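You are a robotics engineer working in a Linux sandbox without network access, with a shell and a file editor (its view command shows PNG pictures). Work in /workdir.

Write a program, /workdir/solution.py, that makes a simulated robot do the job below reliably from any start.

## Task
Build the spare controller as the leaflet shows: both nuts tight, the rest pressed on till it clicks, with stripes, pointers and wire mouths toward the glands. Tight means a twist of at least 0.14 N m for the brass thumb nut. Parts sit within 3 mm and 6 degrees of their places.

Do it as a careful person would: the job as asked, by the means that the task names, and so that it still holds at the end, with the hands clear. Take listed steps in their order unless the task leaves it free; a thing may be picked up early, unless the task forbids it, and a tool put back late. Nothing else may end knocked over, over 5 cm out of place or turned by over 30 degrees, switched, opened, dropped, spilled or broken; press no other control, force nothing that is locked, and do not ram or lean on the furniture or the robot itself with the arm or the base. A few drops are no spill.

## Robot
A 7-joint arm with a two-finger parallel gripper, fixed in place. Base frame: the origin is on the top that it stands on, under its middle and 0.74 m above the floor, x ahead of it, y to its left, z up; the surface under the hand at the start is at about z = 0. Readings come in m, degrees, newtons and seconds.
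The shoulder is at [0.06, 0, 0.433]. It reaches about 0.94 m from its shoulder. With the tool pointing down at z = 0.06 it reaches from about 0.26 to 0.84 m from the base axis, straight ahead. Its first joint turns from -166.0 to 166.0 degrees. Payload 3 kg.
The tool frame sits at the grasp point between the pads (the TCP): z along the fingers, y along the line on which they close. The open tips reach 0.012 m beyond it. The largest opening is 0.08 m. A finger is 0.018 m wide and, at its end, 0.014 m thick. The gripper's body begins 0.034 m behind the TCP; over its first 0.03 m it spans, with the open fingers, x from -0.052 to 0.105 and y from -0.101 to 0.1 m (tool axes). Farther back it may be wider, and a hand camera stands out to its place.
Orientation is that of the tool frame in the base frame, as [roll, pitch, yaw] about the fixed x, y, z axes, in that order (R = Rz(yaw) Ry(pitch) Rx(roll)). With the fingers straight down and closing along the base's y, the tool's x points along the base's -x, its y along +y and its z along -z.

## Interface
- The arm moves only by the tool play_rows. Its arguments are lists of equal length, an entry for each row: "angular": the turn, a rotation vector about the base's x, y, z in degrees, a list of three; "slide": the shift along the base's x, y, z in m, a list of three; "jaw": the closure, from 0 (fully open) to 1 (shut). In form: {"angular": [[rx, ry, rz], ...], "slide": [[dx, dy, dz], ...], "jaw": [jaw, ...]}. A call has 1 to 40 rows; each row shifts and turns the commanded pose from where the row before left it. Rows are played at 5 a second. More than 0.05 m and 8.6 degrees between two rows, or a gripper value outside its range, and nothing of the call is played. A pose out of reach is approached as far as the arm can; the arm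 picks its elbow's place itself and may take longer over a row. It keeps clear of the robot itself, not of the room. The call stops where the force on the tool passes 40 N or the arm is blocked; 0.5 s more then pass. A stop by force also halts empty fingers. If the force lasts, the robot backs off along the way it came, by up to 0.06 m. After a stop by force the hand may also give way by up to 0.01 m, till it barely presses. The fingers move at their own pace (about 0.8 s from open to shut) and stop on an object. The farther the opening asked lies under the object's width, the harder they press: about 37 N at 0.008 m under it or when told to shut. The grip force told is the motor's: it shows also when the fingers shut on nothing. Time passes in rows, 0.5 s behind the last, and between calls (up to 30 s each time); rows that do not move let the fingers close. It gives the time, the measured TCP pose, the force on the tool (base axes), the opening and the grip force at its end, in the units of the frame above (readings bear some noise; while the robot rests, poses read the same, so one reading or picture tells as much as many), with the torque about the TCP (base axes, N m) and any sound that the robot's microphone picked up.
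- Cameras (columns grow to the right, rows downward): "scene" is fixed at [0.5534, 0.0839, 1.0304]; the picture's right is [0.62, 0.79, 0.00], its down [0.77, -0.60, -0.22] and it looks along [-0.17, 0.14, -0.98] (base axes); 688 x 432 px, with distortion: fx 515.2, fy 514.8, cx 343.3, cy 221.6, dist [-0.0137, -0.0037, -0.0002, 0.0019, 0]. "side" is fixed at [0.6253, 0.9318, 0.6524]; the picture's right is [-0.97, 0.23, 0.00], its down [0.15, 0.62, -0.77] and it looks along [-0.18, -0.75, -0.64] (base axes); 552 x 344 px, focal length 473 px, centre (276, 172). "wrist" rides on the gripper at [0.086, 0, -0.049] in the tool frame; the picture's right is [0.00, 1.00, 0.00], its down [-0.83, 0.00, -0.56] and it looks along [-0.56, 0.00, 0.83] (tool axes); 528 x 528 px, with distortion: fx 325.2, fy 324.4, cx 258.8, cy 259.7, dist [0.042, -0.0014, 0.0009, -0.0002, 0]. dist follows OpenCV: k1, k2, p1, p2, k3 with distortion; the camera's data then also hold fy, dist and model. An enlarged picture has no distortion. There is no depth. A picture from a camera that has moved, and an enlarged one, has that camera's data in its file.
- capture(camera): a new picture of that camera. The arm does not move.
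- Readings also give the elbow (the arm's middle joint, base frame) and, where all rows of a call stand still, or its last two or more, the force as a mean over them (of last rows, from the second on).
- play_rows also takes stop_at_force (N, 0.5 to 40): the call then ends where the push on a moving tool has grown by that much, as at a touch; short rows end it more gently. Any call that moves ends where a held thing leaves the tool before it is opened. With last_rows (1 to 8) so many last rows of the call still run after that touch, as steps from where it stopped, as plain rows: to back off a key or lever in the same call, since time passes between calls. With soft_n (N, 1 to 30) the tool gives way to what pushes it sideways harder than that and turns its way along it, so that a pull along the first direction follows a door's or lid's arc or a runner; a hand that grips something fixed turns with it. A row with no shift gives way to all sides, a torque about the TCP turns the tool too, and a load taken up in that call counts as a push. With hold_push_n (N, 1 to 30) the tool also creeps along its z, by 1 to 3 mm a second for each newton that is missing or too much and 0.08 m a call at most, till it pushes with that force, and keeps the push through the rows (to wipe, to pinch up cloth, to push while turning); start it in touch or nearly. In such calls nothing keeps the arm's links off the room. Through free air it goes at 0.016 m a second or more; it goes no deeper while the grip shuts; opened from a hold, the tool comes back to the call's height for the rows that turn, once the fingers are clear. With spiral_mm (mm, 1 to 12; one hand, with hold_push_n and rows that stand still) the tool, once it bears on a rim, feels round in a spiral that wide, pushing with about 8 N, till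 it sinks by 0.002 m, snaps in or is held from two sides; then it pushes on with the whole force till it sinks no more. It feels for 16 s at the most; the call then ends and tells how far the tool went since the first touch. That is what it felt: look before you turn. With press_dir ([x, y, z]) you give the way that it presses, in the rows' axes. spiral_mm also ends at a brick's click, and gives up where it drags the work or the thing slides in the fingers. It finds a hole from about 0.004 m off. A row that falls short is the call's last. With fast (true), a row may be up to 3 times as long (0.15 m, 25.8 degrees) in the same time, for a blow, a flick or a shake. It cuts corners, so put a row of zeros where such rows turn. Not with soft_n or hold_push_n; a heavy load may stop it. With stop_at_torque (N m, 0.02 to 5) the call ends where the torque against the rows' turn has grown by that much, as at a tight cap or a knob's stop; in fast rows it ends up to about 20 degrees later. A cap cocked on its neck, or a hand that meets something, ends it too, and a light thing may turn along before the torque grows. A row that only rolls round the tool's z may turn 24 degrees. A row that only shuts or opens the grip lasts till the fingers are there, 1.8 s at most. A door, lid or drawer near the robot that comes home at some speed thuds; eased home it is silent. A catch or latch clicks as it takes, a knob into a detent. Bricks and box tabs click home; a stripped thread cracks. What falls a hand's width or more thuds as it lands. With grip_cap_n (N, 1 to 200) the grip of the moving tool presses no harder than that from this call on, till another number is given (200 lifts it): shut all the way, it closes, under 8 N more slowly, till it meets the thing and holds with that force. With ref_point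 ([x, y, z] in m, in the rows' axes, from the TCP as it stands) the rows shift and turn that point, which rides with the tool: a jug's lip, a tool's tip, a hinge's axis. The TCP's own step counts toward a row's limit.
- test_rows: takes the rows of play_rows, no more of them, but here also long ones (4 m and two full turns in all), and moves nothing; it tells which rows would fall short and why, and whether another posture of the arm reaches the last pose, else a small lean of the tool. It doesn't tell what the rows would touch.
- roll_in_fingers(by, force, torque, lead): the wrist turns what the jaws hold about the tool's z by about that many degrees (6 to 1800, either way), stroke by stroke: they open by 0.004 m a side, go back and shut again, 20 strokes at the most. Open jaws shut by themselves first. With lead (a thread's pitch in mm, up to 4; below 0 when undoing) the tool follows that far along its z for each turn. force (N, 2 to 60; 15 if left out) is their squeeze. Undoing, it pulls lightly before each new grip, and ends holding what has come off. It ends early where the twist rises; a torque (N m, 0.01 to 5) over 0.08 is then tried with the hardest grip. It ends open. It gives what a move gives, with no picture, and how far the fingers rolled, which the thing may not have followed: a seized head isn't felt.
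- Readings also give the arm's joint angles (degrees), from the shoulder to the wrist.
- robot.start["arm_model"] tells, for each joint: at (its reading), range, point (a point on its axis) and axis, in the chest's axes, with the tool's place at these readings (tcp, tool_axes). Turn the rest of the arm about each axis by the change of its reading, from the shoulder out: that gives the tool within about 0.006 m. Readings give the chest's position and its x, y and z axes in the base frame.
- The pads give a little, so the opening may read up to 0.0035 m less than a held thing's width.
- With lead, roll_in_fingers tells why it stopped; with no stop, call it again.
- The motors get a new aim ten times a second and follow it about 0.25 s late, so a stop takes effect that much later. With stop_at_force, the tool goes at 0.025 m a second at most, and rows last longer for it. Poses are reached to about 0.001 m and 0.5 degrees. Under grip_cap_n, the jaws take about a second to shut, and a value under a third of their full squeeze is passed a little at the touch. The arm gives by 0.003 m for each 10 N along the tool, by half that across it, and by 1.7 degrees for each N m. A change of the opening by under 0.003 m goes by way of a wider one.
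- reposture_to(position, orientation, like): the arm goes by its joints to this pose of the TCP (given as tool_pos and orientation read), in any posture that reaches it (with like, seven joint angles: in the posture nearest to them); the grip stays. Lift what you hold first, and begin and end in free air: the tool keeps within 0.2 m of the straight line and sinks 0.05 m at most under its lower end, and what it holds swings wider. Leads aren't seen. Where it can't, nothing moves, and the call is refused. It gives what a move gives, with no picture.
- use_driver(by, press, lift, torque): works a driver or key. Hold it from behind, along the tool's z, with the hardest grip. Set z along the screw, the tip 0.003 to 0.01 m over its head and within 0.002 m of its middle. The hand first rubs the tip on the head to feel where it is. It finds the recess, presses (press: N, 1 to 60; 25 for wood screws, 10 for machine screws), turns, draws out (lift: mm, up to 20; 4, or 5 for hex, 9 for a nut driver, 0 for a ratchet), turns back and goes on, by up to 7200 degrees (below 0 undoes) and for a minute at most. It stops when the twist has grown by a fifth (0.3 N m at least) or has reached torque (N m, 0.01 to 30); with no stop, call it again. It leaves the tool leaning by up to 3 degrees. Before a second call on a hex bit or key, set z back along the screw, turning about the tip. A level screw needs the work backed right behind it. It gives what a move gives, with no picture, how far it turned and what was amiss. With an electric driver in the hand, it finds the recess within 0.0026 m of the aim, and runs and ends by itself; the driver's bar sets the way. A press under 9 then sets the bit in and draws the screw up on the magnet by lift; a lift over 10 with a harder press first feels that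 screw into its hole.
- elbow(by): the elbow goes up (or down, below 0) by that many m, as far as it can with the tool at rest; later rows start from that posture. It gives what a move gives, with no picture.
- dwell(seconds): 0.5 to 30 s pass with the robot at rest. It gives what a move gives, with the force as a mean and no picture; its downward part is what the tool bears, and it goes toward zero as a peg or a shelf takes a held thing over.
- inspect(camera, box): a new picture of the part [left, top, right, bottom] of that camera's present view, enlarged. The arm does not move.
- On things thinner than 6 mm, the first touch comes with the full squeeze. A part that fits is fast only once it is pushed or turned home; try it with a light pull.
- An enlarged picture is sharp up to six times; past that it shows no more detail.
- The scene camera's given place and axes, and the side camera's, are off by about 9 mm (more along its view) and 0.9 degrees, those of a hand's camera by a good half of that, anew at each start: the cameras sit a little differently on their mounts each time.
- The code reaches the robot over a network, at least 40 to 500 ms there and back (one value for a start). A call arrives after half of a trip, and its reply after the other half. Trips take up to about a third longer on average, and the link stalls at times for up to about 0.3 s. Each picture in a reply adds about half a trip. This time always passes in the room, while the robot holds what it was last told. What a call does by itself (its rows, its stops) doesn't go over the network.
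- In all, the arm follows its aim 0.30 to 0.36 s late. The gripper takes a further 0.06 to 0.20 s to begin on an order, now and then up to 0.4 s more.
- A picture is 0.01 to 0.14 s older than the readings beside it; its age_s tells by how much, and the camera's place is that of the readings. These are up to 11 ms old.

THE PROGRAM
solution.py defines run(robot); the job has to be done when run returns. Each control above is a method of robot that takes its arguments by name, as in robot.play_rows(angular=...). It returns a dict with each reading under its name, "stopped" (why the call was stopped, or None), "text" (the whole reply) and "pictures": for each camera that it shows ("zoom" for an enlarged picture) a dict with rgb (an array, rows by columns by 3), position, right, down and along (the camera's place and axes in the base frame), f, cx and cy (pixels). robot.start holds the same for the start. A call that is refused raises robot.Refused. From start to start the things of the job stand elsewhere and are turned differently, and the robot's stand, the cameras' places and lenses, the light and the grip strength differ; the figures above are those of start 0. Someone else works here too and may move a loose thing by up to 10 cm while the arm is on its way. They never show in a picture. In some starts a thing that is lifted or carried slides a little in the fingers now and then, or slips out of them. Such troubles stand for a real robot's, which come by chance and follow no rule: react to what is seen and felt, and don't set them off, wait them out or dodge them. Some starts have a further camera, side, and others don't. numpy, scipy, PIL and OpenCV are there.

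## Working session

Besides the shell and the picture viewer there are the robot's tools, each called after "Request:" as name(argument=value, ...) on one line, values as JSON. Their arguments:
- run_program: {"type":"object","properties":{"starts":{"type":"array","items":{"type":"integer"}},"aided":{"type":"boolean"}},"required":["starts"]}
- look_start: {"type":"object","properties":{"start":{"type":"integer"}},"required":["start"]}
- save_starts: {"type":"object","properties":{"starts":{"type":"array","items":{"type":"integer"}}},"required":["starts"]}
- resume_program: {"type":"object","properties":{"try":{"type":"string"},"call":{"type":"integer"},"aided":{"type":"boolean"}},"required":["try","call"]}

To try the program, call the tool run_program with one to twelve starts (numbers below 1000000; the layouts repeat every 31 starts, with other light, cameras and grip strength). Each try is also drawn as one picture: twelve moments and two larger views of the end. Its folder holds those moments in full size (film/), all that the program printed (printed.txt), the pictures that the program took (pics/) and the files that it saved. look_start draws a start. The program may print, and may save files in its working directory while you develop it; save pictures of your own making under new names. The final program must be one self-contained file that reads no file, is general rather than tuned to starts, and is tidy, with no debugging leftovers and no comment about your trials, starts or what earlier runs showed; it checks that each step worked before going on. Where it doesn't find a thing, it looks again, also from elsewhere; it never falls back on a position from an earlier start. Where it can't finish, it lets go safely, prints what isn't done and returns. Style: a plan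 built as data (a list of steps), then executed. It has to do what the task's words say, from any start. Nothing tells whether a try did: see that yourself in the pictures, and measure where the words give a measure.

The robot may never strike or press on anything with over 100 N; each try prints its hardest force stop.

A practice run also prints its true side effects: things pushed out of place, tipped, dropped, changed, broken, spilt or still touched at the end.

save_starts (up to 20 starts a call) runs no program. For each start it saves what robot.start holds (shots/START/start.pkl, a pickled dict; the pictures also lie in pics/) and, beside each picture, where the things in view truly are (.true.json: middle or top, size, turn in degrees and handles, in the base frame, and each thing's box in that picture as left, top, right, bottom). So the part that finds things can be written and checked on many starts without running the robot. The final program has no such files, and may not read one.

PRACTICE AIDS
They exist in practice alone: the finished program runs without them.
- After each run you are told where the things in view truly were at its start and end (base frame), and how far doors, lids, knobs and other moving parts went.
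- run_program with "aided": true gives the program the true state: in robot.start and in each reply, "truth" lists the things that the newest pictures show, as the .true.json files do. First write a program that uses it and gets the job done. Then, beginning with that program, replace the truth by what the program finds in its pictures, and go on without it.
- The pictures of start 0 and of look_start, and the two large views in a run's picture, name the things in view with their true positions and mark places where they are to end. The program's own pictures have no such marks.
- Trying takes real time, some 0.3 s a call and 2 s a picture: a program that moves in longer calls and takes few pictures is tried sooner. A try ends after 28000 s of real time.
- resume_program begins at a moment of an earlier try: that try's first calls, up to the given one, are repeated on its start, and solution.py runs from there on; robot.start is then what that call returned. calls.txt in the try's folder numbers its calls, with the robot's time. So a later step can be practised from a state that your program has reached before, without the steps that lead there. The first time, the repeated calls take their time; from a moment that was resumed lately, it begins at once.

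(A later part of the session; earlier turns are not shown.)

View /tmp/p.png

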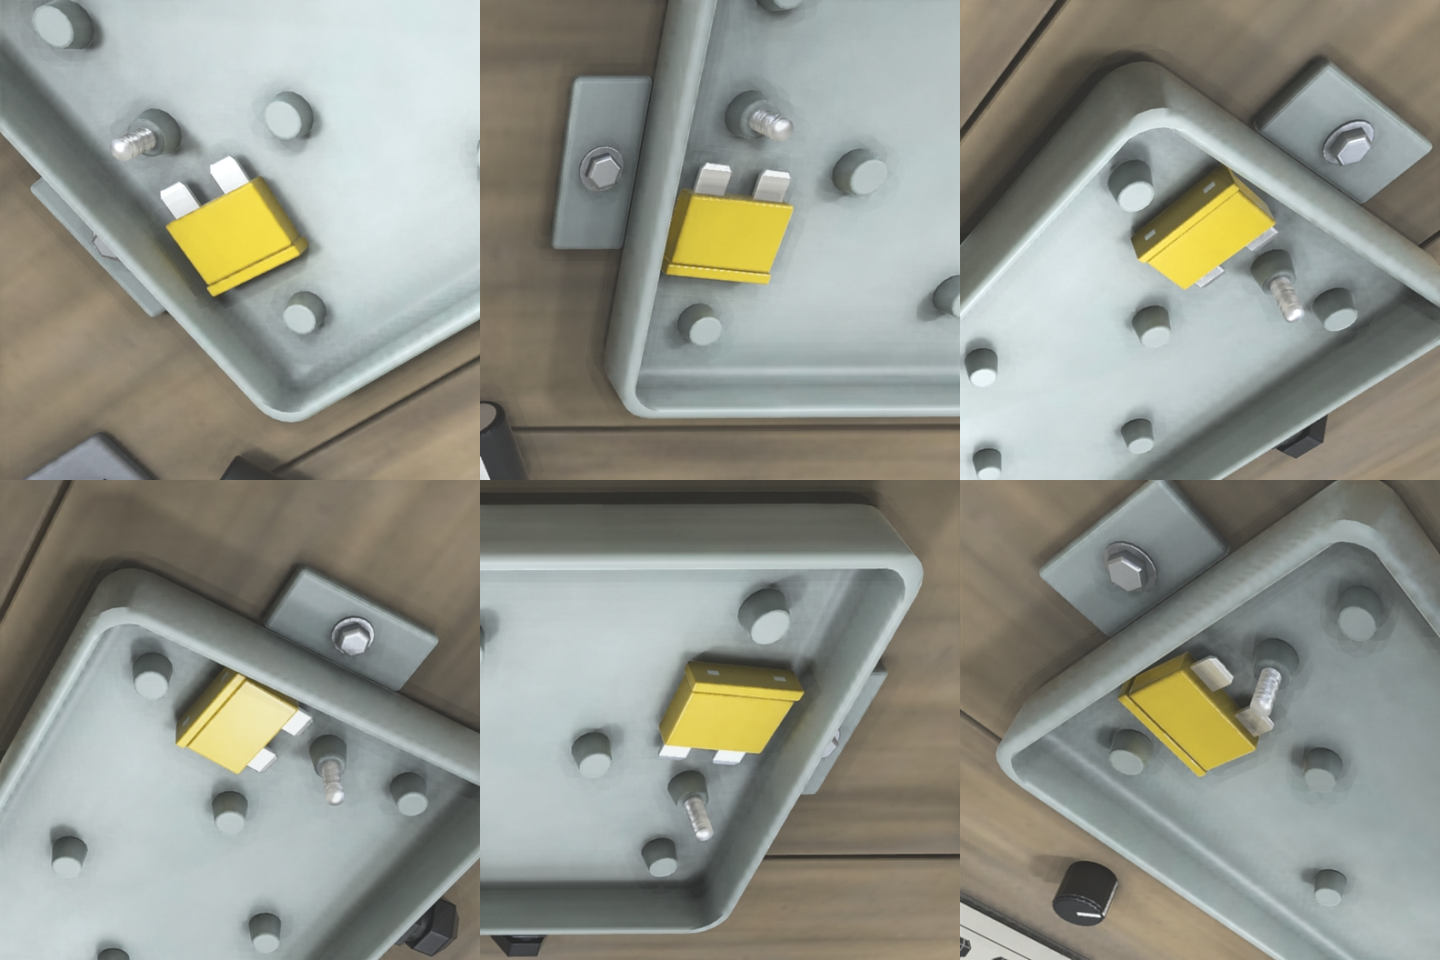

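Request:
run_program(starts=[146,168], aided=true)

```text
start 146: the program ran to its end; ended at 421 s after 218 calls; force stops 0; side effects: none; picture: runs/046_start146/film.png
truly, at the start (base frame, m): circuit board middle [-0.007, 0.339, 0.013], turned -23.0 degrees; capacitor middle [0.388, 0.427, 0.011], turned -157.0 degrees; capacitor middle [0.253, 0.285, 0.029], turned -106.0 degrees; relay middle [0.643, 0.193, 0.009], turned 79.0 degrees; blade fuse middle [0.332, 0.347, 0.012], turned 174.0 degrees; two-way terminal plug middle [0.689, 0.189, 0.012], turned 18.0 degrees; three-way terminal plug middle [0.482, 0.351, 0.009], turned 7.0 degrees; four-way terminal plug middle [0.376, 0.18, 0.012], turned 99.0 degrees; control knob middle [0.298, 0.447, 0.009], turned -41.0 degrees; control knob middle [0.178, 0.436, 0.009], turned 113.0 degrees; brass thumb nut middle [0.366, 0.128, 0.01], turned 153.0 degrees; brass thumb nut middle [0.348, 0.059, 0.01], turned 175.0 degrees; long parts holder middle [0.535, 0.322, 0.007], turned 3.0 degrees; short parts holder middle [0.5, 0.4, 0.007], turned 0.0 degrees
truly, at the end (base frame, m): circuit board middle [-0.007, 0.339, 0.013], turned -23.0 degrees; capacitor middle [0.388, 0.427, 0.011], turned -157.0 degrees; capacitor middle [0.445, 0.4, 0.028], turned -180.0 degrees; relay middle [0.643, 0.193, 0.009], turned 79.0 degrees; blade fuse middle [0.332, 0.347, 0.012], turned 174.0 degrees; two-way terminal plug middle [0.689, 0.189, 0.012], turned 18.0 degrees; three-way terminal plug middle [0.482, 0.351, 0.009], turned 7.0 degrees; four-way terminal plug middle [0.376, 0.18, 0.012], turned 99.0 degrees; control knob middle [0.298, 0.447, 0.009], turned -41.0 degrees; control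 knob middle [0.178, 0.436, 0.009], turned 113.0 degrees; brass thumb nut middle [0.366, 0.128, 0.01], turned 153.0 degrees; brass thumb nut middle [0.348, 0.059, 0.01], turned 175.0 degrees; long parts holder middle [0.535, 0.322, 0.007], turned 3.0 degrees; short parts holder middle [0.5, 0.4, 0.007], turned 0.0 degrees; leaflet middle [0.21, 0.585, 0.133], turned 3.0 degrees; impeller middle [0.77, 0.315, 0.009], turned 32.0 degrees
[115 223] stock lacking [] 469 MB
[146 284] board onto the studs: the fuse leaves the fingers no room
[152 297] board onto the studs: the fuse leaves the fingers no room
[159 310] board onto the studs: the fuse leaves the fingers no room
[165 320] board onto the studs: the fuse leaves the fingers no room
[171 332] board onto the studs: the fuse leaves the fingers no room
[177 343] board onto the studs: the fuse leaves the fingers no room
[183 355] board onto the studs: the fuse leaves the fingers no room
[189 366] board onto the studs: the fuse leaves the fingers no room
[195 376] board onto the studs: the fuse leaves the fingers no room
[203 392] board onto the studs: the fuse leaves the fingers no room
[209 404] board onto the studs: the fuse leaves the fingers no room
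[215 414] board onto the studs: the fuse leaves the fingers no room
[218 421] TIME LIMIT
[218 421] end 95 pictures 365 s real 38 s cpu 528 MB

start 168: the program ran to its end; ended at 422 s after 179 calls; force stops 0; side effects: sc nut1 is still touched; picture: runs/046_start168/film.png
truly, at the start (base frame, m): circuit board middle [0.702, 0.42, 0.013], turned 5.0 degrees; capacitor middle [0.632, 0.157, 0.02], turned 134.0 degrees; capacitor middle [0.368, 0.272, 0.011], turned 94.0 degrees; relay middle [0.578, 0.056, 0.009], turned -131.0 degrees; blade fuse middle [0.554, 0.038, 0.004], turned -39.0 degrees; two-way terminal plug middle [0.255, 0.141, 0.012], turned 102.0 degrees; three-way terminal plug middle [0.355, 0.18, 0.012], turned 31.0 degrees; four-way terminal plug middle [0.466, -0.125, 0.012], turned -139.0 degrees; control knob middle [0.428, 0.32, 0.009], turned 106.0 degrees; control knob middle [0.861, 0.177, 0.009], turned 179.0 degrees; brass thumb nut middle [0.653, 0.113, 0.01], turned 82.0 degrees; brass thumb nut middle [0.569, -0.01, 0.01], turned 27.0 degrees
truly, at the end (base frame, m): circuit board middle [0.548, 0.145, 0.029], turned -135.0 degrees; capacitor middle [0.361, 0.415, 0.011], turned 148.0 degrees; capacitor middle [0.368, 0.272, 0.011], turned 94.0 degrees; relay middle [0.578, 0.056, 0.009], turned -131.0 degrees; blade fuse middle [0.554, 0.038, 0.004], turned -39.0 degrees; two-way terminal plug middle [0.255, 0.141, 0.012], turned 102.0 degrees; three-way terminal plug middle [0.355, 0.18, 0.012], turned 31.0 degrees; four-way terminal plug middle [0.466, -0.125, 0.012], turned -139.0 degrees; control knob middle [0.428, 0.32, 0.009], turned 106.0 degrees; control knob middle [0.861, 0.177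, 0.009], turned 179.0 degrees; brass thumb nut middle [0.653, 0.113, 0.01], turned 82.0 degrees; brass thumb nut middle [0.488, 0.103, 0.088], turned 19.0 degrees; short parts holder middle [0.424, -0.071, 0.007], turned -135.0 degrees; long parts holder middle [0.35, -0.025, 0.007], turned -135.0 degrees; leaflet middle [0.727, -0.034, 0.133], turned -135.0 degrees; impeller middle [0.173, -0.202, 0.009], turned -103.0 degrees
[115 260] stock lacking [] 469 MB
[179 422] TIME LIMIT
[179 422] end 66 pictures 314 s real 24 s cpu 469 MB
```

```bash
cd /workdir; for s in 146 168; do grep -h "MEM\|>> grasp" runs/045_start$s/full.txt | awk '$2!="MEM" || $5!=last {print} {if($2=="MEM")last=$5}' | head -50; echo; done; for d in runs/*_start84 runs/*_start115; do echo $d; grep -h "grasp fuse" $d/full.txt | head -4; tail -2 $d/printed.txt; done; ls dev
```

```text
runs/021_start84
runs/033_start115
>> grasp fuse [333. 350.  12.] inf False
>> grasp fuse [333. 350.  12.] inf False
>> grasp fuse [311. 363.  12.] 7.1 lean -75 w 29 bite 3.0 spare 2.3 
>> grasp fuse [483. 200.   5.] 5.7 lean 90 w 29 bite 7.3 spare 6.0 
[735 1986] The controller is built.
[735 1986] end 173 pictures 2442 s real 183 s cpu 487 MB
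M0.npy
M0t.npy
a1.py
a2.py
a3.py
aud.py
b1.py
b2.py
b3.py
b4.py
b5.py
ba.py
c1.py
c2.py
c3.py
d.py
e.py
ed.py
f1.py
fake.py
fin.py
g1.py
g2.py
h1.py
h2.py
h3.py
hook.py
k1.py
k10.py
k2.py
k3.py
k4.py
k5.py
k6.py
k7.py
k8.py
k9.py
m1.py
m2.py
m3.py
m4.py
mont.py
mount0.npy
o1.py
p1.py
pic.py
pl.py
pl2.py
probe.py
q1.py
q2.py
r1.py
r2.py
r3.py
r4.py
r5.py
r6.py
s1.py
s2.py
s3.py
show
sq
st
st.py
t.py
t1.py
t2.py
tools.py
v1.py
v10.py
v11.py
v12.py
v2.py
v3.py
v4.py
v5.py
v6.py
v7.py
v8.py
v9.py
w1.py
w2.py
w3.py
w4.py
w5.py
w6.py
x0.py
x1.py
z.pygrep: runs/045_start146/full.txt: No such file or directory
grep: runs/045_start168/full.txt: No such file or directory
grep: runs/021_start84/full.txt: No such file or directory
```

```bash
cd /workdir; for s in 146; do grep -h "MEM\|>> grasp" runs/046_start$s/full.txt | awk '$2!="MEM" || $5!=last || $3!=l3 {print} {if($2=="MEM"){last=$5;l3=$3}}' | grep -v "MEM peaks\|MEM find_part" | head -60 | tr '\n' ';'; echo; done; grep -n "grasp fuse" -A22 runs/033_start115/full.txt | cut -c1-170 | head -75; sed -n 150,360p src/07_colour.py
```

```text
>> MEM init 105 105;>> MEM survey 228 228;>> MEM find_flat 229 229;>> MEM find_leaflet 230 239;>> MEM survey_site 279 279;>> MEM bench 316 339;>> MEM calibrate 317 339;>> MEM find_leaflet 324 339;>> MEM find_case 324 339;>> MEM find_flat 324 339;>> MEM find_lying 324 339;>> MEM find_flat 324 339;>> MEM find_lying 324 339;>> MEM find_flat 324 339;>> MEM find_lying 324 339;>> MEM study 339 339;>> MEM study 355 354;>> MEM study 370 370;>> MEM study 386 385;>> MEM study 397 397;>> MEM study 401 400;>> MEM study 401 400;>> MEM study 403 403;>> MEM study 405 404;>> MEM study 405 404;>> MEM study 405 405;>> MEM bench 448 469;>> MEM square_grasp 449 528;>> grasp capacitor [253. 284.  32.] 0.7 lean 4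 w 22 bite 7.5 spare 6.0 ;>> MEM rough_grasp 449 528;>> MEM square_grasp 449 528;>> grasp fuse [333. 351.  13.] inf False;>> MEM next_move 449 528;>> MEM find_flat 449 528;>> MEM next_move 449 528;>> MEM study 449 528;>> MEM square_grasp 449 528;>> MEM rough_grasp 449 528;>> MEM square_grasp 449 528;>> grasp fuse [333. 351.  13.] inf False;>> MEM study 449 528;>> MEM square_grasp 449 528;>> MEM rough_grasp 449 528;>> MEM square_grasp 449 528;>> grasp fuse [332. 350.  13.] inf False;>> MEM study 449 528;>> MEM square_grasp 449 528;>> MEM rough_grasp 449 528;>> MEM square_grasp 449 528;>> grasp fuse [333. 350.  13.] inf False;>> MEM study 449 528;>> MEM square_grasp 449 528;>> MEM rough_grasp 449 528;>> MEM square_grasp 449 528;>> grasp fuse [332. 350.  12.] inf False;>> MEM study 449 528;>> MEM square_grasp 449 528;>> MEM rough_grasp 449 528;>> MEM square_grasp 449 528;>> grasp fuse [333. 351.  13.] inf False;
81:>> grasp fuse [333. 350.  12.] inf False
82-115 329 pick/go 17  [255.5 282.6  99.8] t1 F[0.2, -0.3, 0.6] w80.1  ## J[60, 22, 0, 160, 20, -1, -104] T[0.0, 0.01, 0.01] g0.0
83-116 331 pick 1 {'grip_cap_n': 200} [255.5 282.7  99.8] t1 F[0.4, -0.3, 0.1] w34.1  ## J[60, 22, 0, 160, 20, -1, -104] T[-0.01, 0.01, 0.04] g0.0
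84->> confirm capacitor [ 0.6 -0.6  0.   0.  -0.   0.4] 0.41 1.55 err [ 0.1 -1.1 -0.8] yaw 0 tilt 4/4
85-118 335 pick/come_down 9 {'stop_at_force': 5} [256.2 281.6  70.2] t1 F[-0.4, 0.3, 0.7] w34.1  ## J[56, 29, 4, 158, 19, -5, -104] T[0.02, 0.0, -0.01] g0.1
86->> settled [ 0.24 -0.6   0.78 -0.13 -0.15 -0.09]
87-119 339 pick 17 {'stop_at_force': 4} [257.1 281.8  38.3] t1 F[-0.7, 0.3, 0.5] w34.1  ## J[54, 36, 5, 154, 18, -10, -104] T[0.02, -0.01, -0.03] g0.1
88-120 341 pick 1 {'grip_cap_n': 200} [256.9 281.9  38.3] t1 F[-0.1, 0.6, 0.0] w20.9  ## J[54, 36, 5, 154, 18, -10, -104] T[0.03, 0.0, 0.0] g27.0
89-121 342 pick 3  [255.3 281.5  50.5] t1 F[-0.5, -0.1, -0.4] w20.9  ## J[55, 34, 4, 156, 18, -8, -104] T[0.02, 0.02, -0.04] g26.8
90-122 344 pick 4  [255.5 282.6  97.8] t1 F[0.1, 0.7, -1.3] w20.9  ## J[60, 22, 1, 160, 22, -1, -105] T[0.01, -0.01, -0.01] g27.1
91->> move holder
92-123 346 restudy/go 4  [256.2 281.7 174.1] t1 F[0.3, 0.0, 0.6] w20.9  ## J[75, 4, -19, 165, 5, 13, -92] T[0.0, 0.0, -0.01] g26.8
93-124 350 restudy/go 11  [500.1 333.3 208.6] t20 F[0.3, -0.6, 0.7] w20.9  ## J[53, 21, -16, 130, 54, 26, -99] T[-0.01, 0.0, 0.01] g26.9
94-126 355 restudy/go 20  [557.  435.4 209.6] t20 F[-0.1, 0.1, 0.4] w21.0  ## J[45, 47, -6, 78, 8, 75, -174] T[-0.02, -0.01, -0.01] g27.0
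95-128 358 restudy/go 7  [461.9 494.3 196.3] t20 F[0.0, 0.3, -0.3] w21.0  ## J[53, 44, -2, 87, -1, 70, -188] T[0.01, 0.0, 0.02] g26.5
96->> flat short holder 0.41 err [ 0.8 -0.5  0. ] yaw 0 tilt 0/0
97->> move holder
98-130 367 go 28  [445.4 396.5  96.5] t4 F[-0.1, 0.2, -0.2] w21.0  ## J[79, 44, -30, 118, 38, 32, -49] T[0.01, -0.01, 0.0] g26.5
99-131 369 go reposture_to  [444.4 396.2  97.8] t4 F[-0.1, -0.2, -0.6] w21.0  ## J[46, 37, 0, 121, -3, 26, -21] T[0.02, -0.02, 0.01] g26.3
100->> hold capacitor moved [-0.6 -0.3 -0.8 -0.3 -0.5  1.1] 0.39 lean 4 err [0.1 0.1 0.2] yaw 0 tilt 0/0
101->> move holder
102-133 374 enter/come_down 14 {'stop_at_force': 5} [444.4 396.6  47.4] t4 F[0.1, -0.3, 0.4] w21.0  ## J[46, 45, -1, 118, -4, 21, -21] T[0.02, 0.0, -0.02] g26.8
103-134 375 come_down/settle 2  [444.3 396.6  47.1] t5 F[0.3, -0.6, -0.2] w21.0  ## J[47, 45, -1, 117, -4, 22, -21] T[0.02, 0.03, -0.01] g27.3
--
117:>> grasp fuse [333. 350.  12.] inf False
118-148 413 drag/go 33  [333.1 351.2  88.7] t0 F[0.1, -0.6, -0.6] w29.7  ## J[38, 31, 9, 142, -29, 9, -76] T[0.01, -0.02, 0.0] g0.1
119-149 415 drag/go reposture_to  [333.5 350.9  88.6] t0 F[0.1, -0.3, 0.7] w29.7  ## J[50, 30, 1, 143, -5, 7, -94] T[0.02, -0.01, -0.02] g0.1
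120->> confirm fuse [ 0.2 -0.4  0.   0.   0.   0.2] 0.48 2.05 err [ 0.5 -0.6  0.1] yaw 0 tilt 90/89
121-151 417 drag 1 {'grip_cap_n': 200} [333.5 351.   88.5] t0 F[-0.2, -0.1, 1.0] w0.0  ## J[50, 30, 1, 143, -5, 7, -94] T[0.0, 0.02, 0.0] g21.4
122-152 421 drag/come_down 14 {'stop_at_force': 5} [333.1 352.   36.7] t0 F[1.2, 0.6, 0.9] w0.0  ## J[51, 39, 0, 139, -6, 2, -93] T[-0.01, 0.03, -0.04] g21.4
123-153 423 come_down/settle 2  [332.7 351.   36.8] t0 F[-0.4, -0.7, 0.0] w0.0  ## J[51, 39, 0, 139, -6, 2, -93] T[-0.03, 0.01, 0.02] g20.7
124->> settled [-0.68  0.18  0.26 -0.09  0.05  0.1 ]
125-154 426 drag 15 {'stop_at_force': 3} [334.3 350.4  29.6] t0 F[-0.2, -0.1, 0.4] w0.0 stopped in row 10: the force on the tool changed by as much as was asked; the comm
126-155 430 drag 14 {'hold_push_n': 4, 'press_dir': [0, 0, -1], 'stop_at_force': 15} [310.9 364.   29.2] t0 F[1.3, -0.1, 2.8] w0.0  ## J[54, 41, 0, 139, -6, 0, -90] T[-0.
127-156 433 drag 10  [311.1 364.9  88.4] t0 F[-0.1, 0.2, 0.5] w0.0  ## J[53, 30, 1, 144, -6, 7, -90] T[-0.02, 0.0, -0.01] g21.4
128-157 435 study/go 4  [310.8 362.8 157. ] t0 F[-0.5, 0.6, 0.0] w0.0  ## J[50, 17, 5, 148, -5, 16, -91] T[0.01, 0.04, 0.01] g21.0
129-158 437 study/go 4  [366.6 332.4 164.8] t0 F[-0.4, 0.3, -0.1] w0.0  ## J[42, 17, 5, 146, -4, 18, -99] T[-0.02, 0.0, 0.01] g21.5
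130-160 441 study/go 11  [246.3 441.7 185.4] t0 F[-0.8, -0.9, -0.6] w0.0  ## J[46, 17, 19, 141, -14, 24, -132] T[0.0, 0.03, -0.01] g20.7
131-162 446 study/go 20  [212.1 379.2 185.5] t0 F[-0.6, 0.3, -0.8] w0.0  ## J[67, 8, 2, 154, 0, 17, -22] T[0.02, 0.0, 0.0] g21.5
132->> study yellow [310. 363.  13.] fuse [311. 363.  12.] t90 err [ 0.5 -0.1 -0.2] yaw 1 tilt 90/89 like 1.92 sup 0.45
133:>> grasp fuse [311. 363.  12.] 7.1 lean -75 w 29 bite 3.0 spare 2.3 
134-164 452 pick/go 7  [311.2 366.5  82.8] t15 F[0.6, 0.4, 0.1] w0.0  ## J[66, 32, -8, 135, -5, 27, -20] T[-0.02, 0.02, -0.01] g21.4
135-165 454 pick 1 {'grip_cap_n': 200} [311.1 366.5  82.8] t15 F[-0.2, -0.2, 0.8] w33.9  ## J[66, 32, -8, 135, -5, 27, -20] T[0.02, 0.0, 0.01] g0.0
136->> confirm fuse [-0.4 -0.3  0.   0.  -0.  -0.1] 0.51 2.19 err [ 0.2 -0.4 -0.2] yaw 0 tilt 90/89
137-167 457 pick/come_down 9 {'stop_at_force': 5} [311.3 366.5  51.8] t15 F[-1.0, 0.2, -0.5] w33.9  ## J[65, 37, -7, 132, -5, 24, -20] T[-0.03, 0.03, 0.01] g0.0
138->> settled [ 0.28  0.34 -1.   -0.02 -0.19  0.16]
139-168 462 pick 16 {'stop_at_force': 4} [312.8 366.5  22.2] t15 F[0.2, 1.1, 0.9] w33.9  ## J[64, 42, -7, 130, -5, 22, -20] T[0.0, 0.01, -0.03] g0.0
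140-169 463 pick 1 {'grip_cap_n': 200} [312.8 366.4  22.2] t15 F[0.1, 0.3, 0.3] w28.4  ## J[64, 42, -7, 130, -5, 22, -20] T[0.0, 0.02, 0.0] g26.7
141-170 465 pick 3  [312.5 367.   33.5] t15 F[-0.2, -0.1, 0.6] w28.4  ## J[64, 40, -7, 131, -5, 22, -20] T[0.02, 0.02, -0.01] g27.2
142-171 467 pick 4  [310.2 368.   80.8] t15 F[-1.0, -0.8, -0.4] w28.4  ## J[65, 32, -7, 134, -6, 27, -20] T[0.03, 0.01, 0.0] g27.2
143->> move table
144-172 471 set_down/go 10  [485.9 202.6  74.8] t15 F[-0.5, 0.1, -0.3] w28.4  ## J[41, 37, -13, 128, 14, 32, -14] T[0.01, 0.03, 0.03] g27.5
145-173 475 set_down 14 {'stop_at_force': 4} [486.7 203.   20.9] t15 F[0.1, -0.2, -0.6] w28.4  ## J[40, 45, -11, 123, 17, 28, -16] T[-0.02, -0.01, -0.01] g27.1
146-174 478 set_down 15 {'stop_at_force': 2.5} [487.  202.6  14.2] t15 F[0.3, -0.4, 0.2] w28.4 stopped in row 11: the force on the tool changed by as much as was asked; t
147-175 480 set_down/let_go 1 {'grip_cap_n': 200} [486.9 202.5  14.2] t15 F[-0.7, -0.4, -1.2] w39.8  ## J[39, 46, -11, 123, 17, 28, -15] T[-0.01, 0.0, 0.01] g0.1
148-176 482 set_down/let_go 6  [487.  201.6  38.9] t15 F[0.1, 0.3, -0.3] w39.8  ## J[40, 42, -12, 125, 16, 29, -15] T[0.0, -0.03, 0.01] g0.0
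149-177 484 set_down/let_go 3  [485.6 201.7  75. ] t15 F[-0.3, 0.2, 0.2] w39.8  ## J[41, 37, -13, 128, 14, 32, -14] T[-0.01, 0.01, 0.0] g0.0
150-178 486 study/go 5  [485.5 201.6 156.8] t15 F[-0.6, 0.4, 0.9] w39.8  ## J[44, 24, -17, 132, 9, 40, -10] T[0.01, 0.03, 0.0] g0.0
151-179 489 study/go 8  [451.5 143.8 156.9] t0 F[0.3, 0.1, -0.1] w39.8  ## J[32, 15, -10, 152, 11, 14, -48] T[0.01, 0.03, -0.02] g0.1
152-181 494 study/go 16  [519.8 296.7 177.9] t0 F[0.3, 0.5, 0.3] w39.8  ## J[25, 25, 8, 127, -7, 29, -112] T[0.01, 0.01, 0.0] g0.0
153-183 497 study/go 7  [517.5 143.3 157.4] t0 F[-0.8, 0.4, 0.5] w39.8  ## J[18, 20, -1, 140, 0, 20, -102] T[0.0, 0.01, -0.03] g0.0
154->> study yellow [483. 200.   4.] fuse [483. 200.   5.] t90 err [-0.  -0.9  0.6] yaw 0 tilt 90/89 like 1.63 sup 0.46
155-185 505 restudy/go 25  [ -9.  415.  182.5] t0 F[0.0, 0.4, 0.3] w39.8  ## J[51, 15, 42, 151, -29, 20, -149] T[0.0, 0.01, -0.02] g0.0
--
480:>> grasp fuse [483. 200.   5.] 5.7 lean 90 w 29 bite 7.3 spare 6.0 
481-468 1302 pick/go 29  [487.4 202.4  73.2] t0 F[-0.1, -0.4, -0.5] w28.6  ## J[5, 36, 13, 135, -39, 13, -154] T[0.02, 0.03, -0.03] g0.0
482-469 1304 pick/go reposture_to  [488.8 202.5  72.8] t0 F[-0.9, 0.1, 0.1] w28.6  ## J[24, 34, 1, 137, -1, 9, -184] T[-0.02, 0.01, -0.02] g0.0
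483-470 1305 pick 1 {'grip_cap_n': 200} [488.7 202.5  72.9] t0 F[-0.5, -0.1, 0.1] w41.7  ## J[25, 34, 0, 137, -1, 8, -183] T[-0.01, -0.01, -0.01] g0.0
484->> confirm fuse [ 0.9  0.5 -0.   0.  -0.   0. ] 0.5 0.19 err [-0.  -0.9  0.6] yaw 0 tilt 90/89
485->> fuse: the fuse isn't where it was expected
486-472 1308 study/go 5  [488.  202.  156.6] t0 F[-0.1, -0.4, -0.3] w41.7  ## J[23, 20, 2, 142, -2, 18, -182] T[0.01, -0.02, -0.03] g0.0
487-473 1310 study/go 4  [539.1 234.8 167.7] t0 F[-0.1, -0.7, -0.5] w41.7  ## J[23, 24, 3, 130, -3, 25, -182] T[-0.01, 0.01, 0.0] g0.1
488-475 1314 study/go 12  [474.   93.6 183. ] t20 F[0.4, 0.5, -0.5] w41.7  ## J[13, 15, -4, 140, 20, 42, -158] T[-0.04, 0.02, -0.03] g0.0
489-477 1319 study/go 16  [406.8 262.5 190.5] t0 F[0.3, -0.2, 0.2] w41.7  ## J[48, 10, -10, 150, 5, 20, -27] T[-0.02, -0.02, -0.01] g0.1
490->> study yellow [483. 200.  15.] fuse [483. 200.   4.] t90 err [ 0.1 -0.7  0.5] yaw 0 tilt 90/89 like 1.54 sup 0.48
        odds = cv2.blur(cv2.blur(np.maximum(view.paint_odds[..., CHANNEL[paint]] / np.float32(ODDS), -1), box), box)
        image = np.dstack([odds * view.usable, view.usable]).astype(np.float32)
        for total, level in zip(sums, levels):
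            grid = view.lens @ view.pose[:3, :3].T @ np.c_[X * step, Y * step, np.r_[corner, level] - view.eye]
            total += cv2.warpPerspective(image, grid, (cells, cells), flags=cv2.INTER_LINEAR | cv2.WARP_INVERSE_MAP)
    strengths = (sums[..., 0] - 0.5) / (sums[..., 1] + 0.5)
    strength = cv2.GaussianBlur(strengths.max(0), (0, 0), 0.7)
    rows, columns = np.nonzero((strength == cv2.dilate(strength, np.ones((7, 7)))) & (strength > least))
    found = [(strength[r, c], np.r_[corner + (c * step, r * step), levels[strengths[:, r, c].argmax()]])
             for r, c in zip(rows, columns)]
    return sorted(found, key=lambda peak: -peak[0])


@functools.cache
def with_surround(kind):
    """A flat thing's shape on a patch of bare table."""
    shape = kind.shape
    patches = [oblong(*shape.middle[:2], *(shape.high - shape.low)[:2] + wider) for wider in (24, 0)]
    return Shape(shape.solids + [mark(patches[0], 0.1, "wood"), mark(patches[1], 0.12, "any")])


LEVEL = np.array([1, 1, 0, 0, 0, 1])  # the ways in which a thing can move on the table


def find_flat(kind, views, places):
    """The best pose, flat on the table near one of these places, and its edges' support."""
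    shape, middle, guesses, fits = with_surround(kind), kind.centre * (1, 1, 0), [], []
    for place in places:
        showing = sorted((view for view in views if view.shows(place)), key=lambda view: -view.scale(place))[:6]
        poses = np.array([flat(*place[:2], yaw) @ shift(-middle) for yaw in range(0, 360, 15)])
        poses, scores = climb(shape, poses, showing, 14 * LEVEL, (12, 1), 700)
        guesses.append((scores[0], poses[0], showing))
    for _, guess, showing in sorted(guesses, key=lambda guess: -guess[0]):
        if len(fits) < 4 and all(gap(guess, pose)[0] > 30 for pose, _ in fits):
            ways = []
            for pose in (guess, guess @ shift(middle) @ turn(Z * 180) @ shift(-middle)):
                pose = climb(shape, pose[None], showing, 5 * LEVEL, (1, 1), 2500, 8, 20)[0][0]
                pose, support = fit_edges(kind.shape, pose, showing, (5, 3, 2, 1.5), 5 * LEVEL + 1e-3)
                paints = likeness(kind.shape, pose, showing)
                ways.append((sum(paints.values()) + 10 * support.mean(), pose, support.mean() * (paints[kind.paint] > 0)))
            fits.append(max(ways, key=lambda way: way[0])[1:])
    return max(fits, key=lambda fit: fit[1], default=(None, 0.0))


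def find_loose(kind, views, places):
    """As find_flat, but the board may also lie aslant on other things."""
    fits = [find_flat(kind, views, places)]
    for place in places[:2] if kind is BOARD and fits[0][1] < 0.3 else ():
        showing = sorted((view for view in views if view.shows(place)), key=lambda view: -view.scale(place))[:4]
        poses = np.array([flat(*place[:2], yaw, z) for yaw in range(0, 360, 15) for z in (8, 24)])
        poses = climb(kind.shape, poses, showing, np.array([12, 12, 5, 5, 5, 10]), (36, 4), 900, 18)[0]
        for pose in distinct(kind, poses, 2):
            for way in (pose, pose @ turn(Z * 180)):
                way = climb(kind.shape, way[None], showing, np.full(6, 2.5), (1, 1), 3000, 10, 20)[0][0]
                way, support = fit_edges(kind.shape, way, showing, (6, 4, 3, 2, 1.5), (5, 5, 5, 5, 5, 5))
                fits.append((way, 0.85 * support.mean() * (likeness(kind.shape, way, showing)[kind.paint] > 0)))
    return max(fits, key=lambda fit: fit[1])


def find_leaflet(views, case):
    """The pose of the leaflet that stands behind the case."""
    around = [mark(oblong(0, 20, 480, 100), 0.1, "wood"), mark(oblong(0, 40, 422, 80), 0.12, "any")]
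    poses = np.array([case @ flat(x, y, yaw)
                      for x in range(-100, 161, 40) for y in range(110, 221, 15) for yaw in (-8, 0, 8)])
    pose = climb(Shape(LEAFLET.shape.solids + around), poses, views, np.array([8, 8, 0, 0, 0, 2]), (12, 2), 2500)[0][0]
    fits = [fit_edges(LEAFLET.shape, pose @ shift(x, 0, 0), views, (10, 6, 3), 10 * LEVEL + 1e-3)
            for x in (-28, -14, 0, 14, 28)]
    return max(fits, key=lambda fit: fit[1].mean())[0]


def calibrate(pose, views, nominal):
    """The case's pose and the camera's mount that make these views of the case agree."""
    corners, spread = CASE_BLOCK.corners, np.array([5, 5, 5, 0, 0, 1])
    seen = [apply(climb(CASE_BLOCK, pose[None], [view], spread, (1, 1), 5000, 16, 24)[0][0], corners) for view in views]
    wanted = [(view.project(points), view.shows(points) / view.scale(pose[:3, 3])) for view, points in zip(views, seen)]

    def misses(twists):
        for view in views:
            view.pose = view.tool @ nudged(nominal, twists[6:])
        points = apply(nudged(pose, twists[:6] * LEVEL), corners)
        errors = [(view.project(points) - pixels) * weights[:, None] for view, (pixels, weights) in zip(views, wanted)]
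        return np.r_[np.ravel(errors), twists / np.r_[[20] * 6, 2, 2, 2, 0.2, 0.2, 0.2]]

    twists = least_squares(misses, np.zeros(12), loss="soft_l1").x
    misses(twists)
    pose, mount = nudged(pose, twists[:6] * LEVEL), nudged(nominal, twists[6:])
    return fit_mount(CASE.shape, pose, views, mount, nominal, (2.2, 1.8, 1.4, 1, 0.7), 10 * LEVEL + 1e-3)


CUBE_TURNS = np.array([turn(rotvec) for rotvec in Rotation.create_group("O").as_rotvec(degrees=True)])
ROUND_TURNS = np.array([turn(X * flip) @ turn(Z * spin) for flip in (0, 180) for spin in range(0, 360, 5)])
FACE_TURNS = np.array([turn(Z * yaw) @ cube for yaw in range(0, 90, 15) for cube in CUBE_TURNS])
ANY_TURNS = np.array([turn(rotvec) for rotvec in Rotation.random(500, 0).as_rotvec(degrees=True)])


def unlikeness(kind, a, b):
    """The least angle between two poses of a part, allowing for its symmetry."""
    if not kind.alike:
        return angle(a[:3, 2], b[:3, 2])
    return min(gap(a @ turn(Z * spin), b)[1] for spin in range(0, 360, kind.alike))


def distinct(kind, poses, count, apart=25):
    chosen = []
    for pose in poses:
        if len(chosen) < count and all(unlikeness(kind, pose, other) > apart for other in chosen):
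            chosen.append(pose)
    return chosen


def guess_part(kind, views, place, ground):
    """Poses near a place that the colours bear out, resting on the ground or any way up, and the best score."""
    shape, spread = kind.shape, np.array([2.5, 2.5, 2.5, 14, 14, 14])
    resting = shift(place) @ FACE_TURNS @ shift(-kind.centre)
    resting[:, 2, 3] += ground - carried(resting, shape.corners)[..., 2].min(1)
    resting, scores = climb(shape, resting, views, spread * LEVEL, (70, 12), 300, 9, 8)
    free = np.r_[resting, shift(place) @ ANY_TURNS @ shift(-kind.centre)]
    free, more = climb(shape, free, views, spread, (80, 6), 300, 14, 10)
    return distinct(kind, resting, 3), distinct(kind, free, 2), max(scores[0], more[0])


def settled(kind, pose):
    """The pose set exactly on a face or flank if it nearly lies so, and the ways it may then still move."""
    up = pose[2, :3]
    rests = [Z, -Z, unit(up * (1, 1, 0))] if kind.is_round else [*np.eye(3), *-np.eye(3)]
    rest = max(rests, key=lambda rest: rest @ up)
    if angle(rest, up) > 7:
        return None, None
    by = unit(np.cross(pose[:3, :3] @ rest, Z)) * angle(rest, up)
    rolls = kind.is_round and rest[2] == 0
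    return jiggled(pose[None], kind.centre, np.r_[0, 0, 0, by][None])[0], (1, 1, 1, 10 if rolls else 1e-3, 1e-3, 10)


def judge_part(kind, views, pose, others, ground):
    """A part's pose refined on its edges, with how well it fits."""
    shape = kind.shape
    fits = [(*fit_edges(shape, pose, views, (2, 1.3, 0.9), (2, 2, 2, 10, 10, 10), others=others), 1.0)]
    rest, spread = settled(kind, fits[0][0])
    if rest is not None and abs(apply(rest, shape.corners)[:, 2].min() - ground) < 2.5:
        axes = turn(Z * heading(rest[:3, 2]))[:3, :3]
        fits.append((*fit_edges(shape, rest, views, (1.3, 0.9), spread, axes, others), 1.3))
    pose, support, trust = max(fits, key=lambda fit: fit[1].mean() * fit[2])
    trust *= (0.6 if apply(pose, shape.corners)[:, 2].min() < ground - 3 else 1) * (0.75 if pose[2, 2] < -0.7 else 1)
    colour = paint_scores(painted_skin(shape, 5000), [pose], views, [(shape, pose), *others]).sum()
    worth = colour * np.sqrt(max(0.0, (support - 0.12).sum()) * shape.spacing / len(views) * trust)
    return SimpleNamespace(kind=kind, pose=pose, support=support.mean(), colour=colour, worth=worth)


def find_part(kinds, views, place, others, ground):
    """The best fits of parts of these kinds near a place; best first."""
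    guesses, fits = {kind: guess_part(kind, views, place, ground) for kind in kinds}, []
    for kind, (resting, free, score) in guesses.items():
        if score > max(0, 0.8 * max(guess[2] for guess in guesses.values())):
            first = [judge_part(kind, views, pose, others, ground) for pose in distinct(kind, resting + free, 5, 8)]
            best = max(first, key=lambda fit: fit.worth).pose
            turned = best @ shift(kind.centre) @ (ROUND_TURNS if kind.is_round else CUBE_TURNS) @ shift(-kind.centre)
            jitter = np.array([0.3, 0.3, 0.3, 1, 1, 1]) * (1 if kind.is_round else 3)
            turned = climb(kind.shape, turned, views, jitter, (24, 12), 2500, 3, 6)[0]
            fits += first + [judge_part(kind, views, pose, others, ground)
                             for pose in distinct(kind, [best, *turned], 4, 12)[1:]]
    for best in sorted(fits, key=lambda fit: -fit.worth)[:1]:
        longer = [(kind, (kind.size[0] - best.kind.size[0]) / 2) for kind in kinds if kind.size[1:] == best.kind.size[1:]]
        fits += [judge_part(kind, views, best.pose @ shift(side * by, 0, 0), others, ground)
                 for kind, by in longer if by for side in (-1, 1)]
    return sorted(fits, key=lambda fit: -fit.worth)


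def find_stripe(pose, view):
    """A capacitor's pose spun to where a view shows the stripe on its top, if it shows it plainly."""
    spins = np.arange(0, 360, 2)
    rings = np.array([ring(Z * 33.9, diameter, len(spins)) for diameter in (19.4, 20.2, 21)])
    light = np.log(sample(view.blurred(0.7), view.project(apply(pose, rings))).mean(2).min(0) + 4)
    light = np.clip(light - np.median(light), 0, 0.4)
    window = (np.abs(spins - 180) < 26) - 0.5 * (np.abs(spins - 180) < 52)
    contrasts = np.array([np.roll(window, k - len(spins) // 2) @ light for k in range(len(spins))]) / 13
    best = (contrasts - 0.015 * np.sin(np.radians(spins))).argmax()
    plain = contrasts[best] > np.clip(0.06 + 3 * contrasts[spins == 270], 0.06, 0.22)  # a gleam may look like the stripe
    return pose @ turn(Z * (spins[best] + 90)) if plain else pose


def find_spin(kind, pose, view, fingers):
    """An upright round part's pose, spun a little to where a view shows its stripe or pointer, if it shows it plainly."""
    poses = np.array([pose @ turn(Z * spin) for spin in (0, *range(-36, 37, 3))])
    scores = paint_scores(painted_skin(kind.shape, 5000), poses, [view], fingers).sum(1)
    return poses[scores.argmax()] if scores.max() > scores[0] + (150 if kind is CAPACITOR else 10) else pose


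def fit_seated(kind, seat, views, others):
    """A thing's pose in or just over a seat, spun as its marks show, and whether it is plainly seen there."""
    def refined(pose, reaches):
        pose, support = fit_edges(kind.shape, pose, views, reaches, (2, 2, 3, 3, 3, 5), others=others)
        return pose, support.mean()

    pose = max((refined(seat @ shift(0, 0, z), (3, 2)) for z in (0, 4.5)), key=lambda fit: fit[1])[0]
    spins = np.array([pose @ turn(Z * spin) for spin in range(0, kind.alike or 1, 10 if kind.is_round else 180)])
    scores = paint_scores(painted_skin(kind.shape, 5000), spins, views, others).sum(1)
    fits = [refined(spins[best], (2, 1.3, 0.9)) for best in sorted({0, scores.argmax()})]
    pose, support = fits[-1] if fits[-1][1] > 1.02 * fits[0][1] else fits[0]
    return pose, support > 0.23 and likeness(kind.shape, pose, views, others)[kind.paint] > -0.3


def fit_hold(kind, guesses, view, fingers):
    """A held thing's pose in the tool's frame, found from these guesses, and its edges' support."""
    shape, fits = kind.shape, []
    moved = climb(shape, guesses.repeat(4, 0), [view], np.array([4, 0, 4, 0, 8, 0]), (24, 6), 2500)[0]
    for guess in [*distinct(kind, moved, 3, 10), *guesses]:
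        axes = np.c_[np.cross(Y, guess[:3, 2]), Y, guess[:3, 2]]
        spread = (3, 0.2, 3, 0.3, 6, 2 if kind.is_round and kind.alike else 0.3)
        fits.append(fit_edges(shape, guess, [view], (2.5, 1.6, 1.0, 0.6), spread, axes, fingers))
    pose, support = max(fits, key=lambda fit: (fit[1] - 0.15).sum())
    return pose, support.mean()
```

```bash
cd /workdir; grep -n "def drag_path" -A32 keep/src_037/09_grasps.py; grep -n "def drag" -A20 keep/src_037/10_skills.py;  grep -n "def fetch" -A18 keep/src_037/10_skills.py; grep -l "rough_grasp\|grasp_for" dev/*.py; cat dev/e.py; for f in runs/0[23]*/full.txt; do grep -H -B1 -m3 "drag/go" $f | grep ">> grasp"; done
```

```text
288:    def drag_path(self, thing):
289-        """The tool's first and last pose for drawing a thing into the open under the shut fingers, or None."""
290-        scene, stages = self.scene, np.arange(5) * (16 if thing.kind is BOARD else 7)
291-        terrain, crowded = scene.terrain(thing), scene.terrain(thing, ground=scene.bench.heights)
292-        skin = apply(thing.pose, painted_skin(thing.kind.shape, 400).points)
293-
294-        def narrowness(way):
295-            remoteness = abs(np.linalg.norm(thing.centre + stages[-1] * way) - 520) / 30
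296-            return remoteness + sum(crowded.under(skin + by * way, 7 * n // 2).mean() for n, by in enumerate(stages))
297-
298-        tools, costs = self.touches(thing)
299-        for way in sorted(ring(0 * Z, 2, 24), key=narrowness)[:5]:
300-            lacks = np.max([sunk(terrain, shift(by * way + Z / 2) @ tools, 0, 2) for by in stages], 0)
301-            totals = self.grasp_costs(tools, np.where(lacks < 0.5, costs, np.inf))
302-            if totals.min(initial=np.inf) < np.inf:
303-                return tools[totals.argmin()], shift(stages[-1] * way) @ tools[totals.argmin()]
304-        return None
305-
306-    def stroke(self, spot):
307-        """The pose at a spot from which the open hand can roll farthest clockwise, and how far that is."""
308-        tools = np.array([shift(spot) @ pointing_down(side) for side in range(0, 360, 24)])
309-        joints, strains = self.scene.arm.kinematics.solve(tools)
310-        room = sunk(self.scene.terrain(*self.scene.of(NUT)), tools, 30, 0) < 1
311-        usable = room & (strains < np.inf) & (joints[:, 6] > self.scene.arm.kinematics.low[6] + 19)
312-        runs = [list(run) for good, run in itertools.groupby(np.argsort(joints[:, 6]), lambda n: usable[n]) if good]
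313-        longest = max(runs, key=len, default=())
314-        if len(longest) < 3:
315-            raise Unreachable("the hand has no room to turn the nut")
316-        return tools[longest[0]], 24 * (len(longest) - 1)
317-
318-    def next_move(self, hold, seats, swivels):
319-        """What is best done with a load that has been swivelled so often: the way's name and the tool's poses."""
320-        seating, parking, resting, swivelling = (costs.ravel() for costs in self.choices(hold, seats))
92:    def drag(self, thing):
93-        """Draw a thing out of a corner under the shut fingers; tell whether there was a way to try it."""
94-        arm, path = self.arm, self.planner.drag_path(thing)
95-        if path:
96-            self.go_over(path[0])
97-            self.scene.confirm(thing)
98-            arm.grip(0, self.FIRM)
99-            self.come_down(path[0], 8)
100-            self.planner.failed.append(path[0])  # so that it isn't done over and over in one place
101-            if abs(arm.feel(above(path[0], -5), 3, 1) - 4) < 3.5:
102-                arm.glide(shift(path[1][:3, 3] - path[0][:3, 3]) @ arm.aim, step=2,
103-                          hold_push_n=4, press_dir=[0, 0, -1], stop_at_force=25)
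104-                thing.pose = shift(arm.pose[:3, 3] - path[0][:3, 3]) @ thing.pose
105-            arm.aim = arm.pose
106-            arm.rise(HOVER, step=6)
107-            self.scene.restudy(thing)
108-        return bool(path)
109-
110-    def examine(self, sure=True):
111-        """Bring the hold up to date. It turns rough if it isn't square, or if it is neither seen nor sure."""
112-        arm, kind = self.arm, self.arm.load.kind
208:    def fetch(self, things, seats=(), put=None):
209-        """Take up the handiest of these things and bring it to a seat, which is returned, or out of the way."""
210-        seats = ways_round(things[0].kind, seats)
211-        grasp = min((self.planner.grasp_for(thing, seats) for thing in things), key=lambda grasp: grasp.cost)
212-        if np.linalg.norm(grasp.thing.centre - self.scene.case.centre) > 350:
213-            self.scene.scout(grasp.thing.centre)
214-            grasp = self.planner.grasp_for(grasp.thing, seats)
215-        misses = sum(np.linalg.norm(tool[:2, 3] - grasp.thing.centre[:2]) < 15 for tool in self.planner.failed)
216-        if (grasp.cost == np.inf or misses % 4 == 3) and self.drag(grasp.thing):
217-            return None
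218-        if grasp.cost == np.inf:
219-            self.scene.lose(grasp.thing, "leaves the fingers no room")
220-        self.pick(grasp)
221-        return self.bring(seats, put)
222-
223-    def press_with_tips(self, part, seat):
224-        """Press a part home with the shut fingers."""
225-        arm, top = self.arm, apply(seat, Z * (part.kind.size[2] + TIP))
226-        tools = np.array([shift(top) @ pointing_down(side) for side in range(0, 360, 15)])
dev/g1.py
dev/hook.py
dev/k2.py
dev/k7.py
dev/r1.py
dev/t.py
dev/x1.py
import sys; sys.path.insert(0,'/workdir/dev')
from tools import *
use(globals())
import time
KINDS={k.name:k for k in (CASE,BOARD,SHORT_HOLDER,LONG_HOLDER,LEAFLET,PLATE,*PARTS)}
NAMES={'capacitor':'capac','relay':'relay','fuse':'blade fuse','2-way plug':'two-way','3-way plug':'three-way','4-way plug':'four-way','knob':'control knob','thumb nut':'thumb nut','circuit board':'circuit b','short holder':'short parts','long holder':'long parts'}
def grid(ims,n,s):
    ims=[cv2.resize(i,(s,s),interpolation=cv2.INTER_AREA) for i in ims]; ims+=[ims[0]*0]*(-len(ims)%n)
    return np.vstack([np.hstack(ims[i:i+n]) for i in range(0,len(ims),n)])
def view_of(D,i,fringe=4.):
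    l=D['log'][i]; p=pic_of(l); v=View(p,camera_pose(p)@inverse(D['nominal']),D['mount'])
    for s in (0,180): v.usable[v.covered(FINGER.solids,v.tool@turn(Z*s)@shift(0,(l['w'] if l['w'] is not None else .08)*500,0),fringe*v.focus/100)]=0
    return v
class FakeArm:
    def __init__(s,D): s.kinematics=Kinematics(D['start']); s.mount=D['nominal']; s.load=None; s.joints=np.array(D['start']['joint angles']); s.pose=pose_of(D['start'])
def scene_of(D,wide=True):
    S=Scene(FakeArm(D)); S.mount=D['mount']; S.wood=D['wood']; S.things=[Thing(KINDS[t[0]],t[1]) for t in D['things']]; S.case=S.of(CASE)[0]
    if wide:
        S.wide=[view_of(D,i) for i in range(20)]
        for i,v in enumerate(S.wide): judge_paints(v,S.wood,v.focus/(480 if i<8 else 400 if i<16 else 280))
        fixed=[t for t in S.things if t.kind not in PARTS]; S.claim(S.wide,fixed); S.bench=Bench(S.wide,fixed)
    return S
def truths(D,kind): return [np.array(t['centre'])*1000 for t in D['truth'] if NAMES[kind.name] in t['name']]
runs/032_start109/full.txt->> grasp thumb nut [ 157. -413.    9.] inf False
runs/033_start115/full.txt->> grasp fuse [333. 350.  12.] inf False
runs/034_start122/full.txt->> grasp fuse [454.  65.   8.] 22.5 lean 104 w 32 bite 0.0 spare 11.0 ROUGH
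runs/036_start128/full.txt->> grasp circuit board [127. 202.  13.] inf False
runs/036_start128/full.txt->> grasp circuit board [138. 233.  13.] inf False
```

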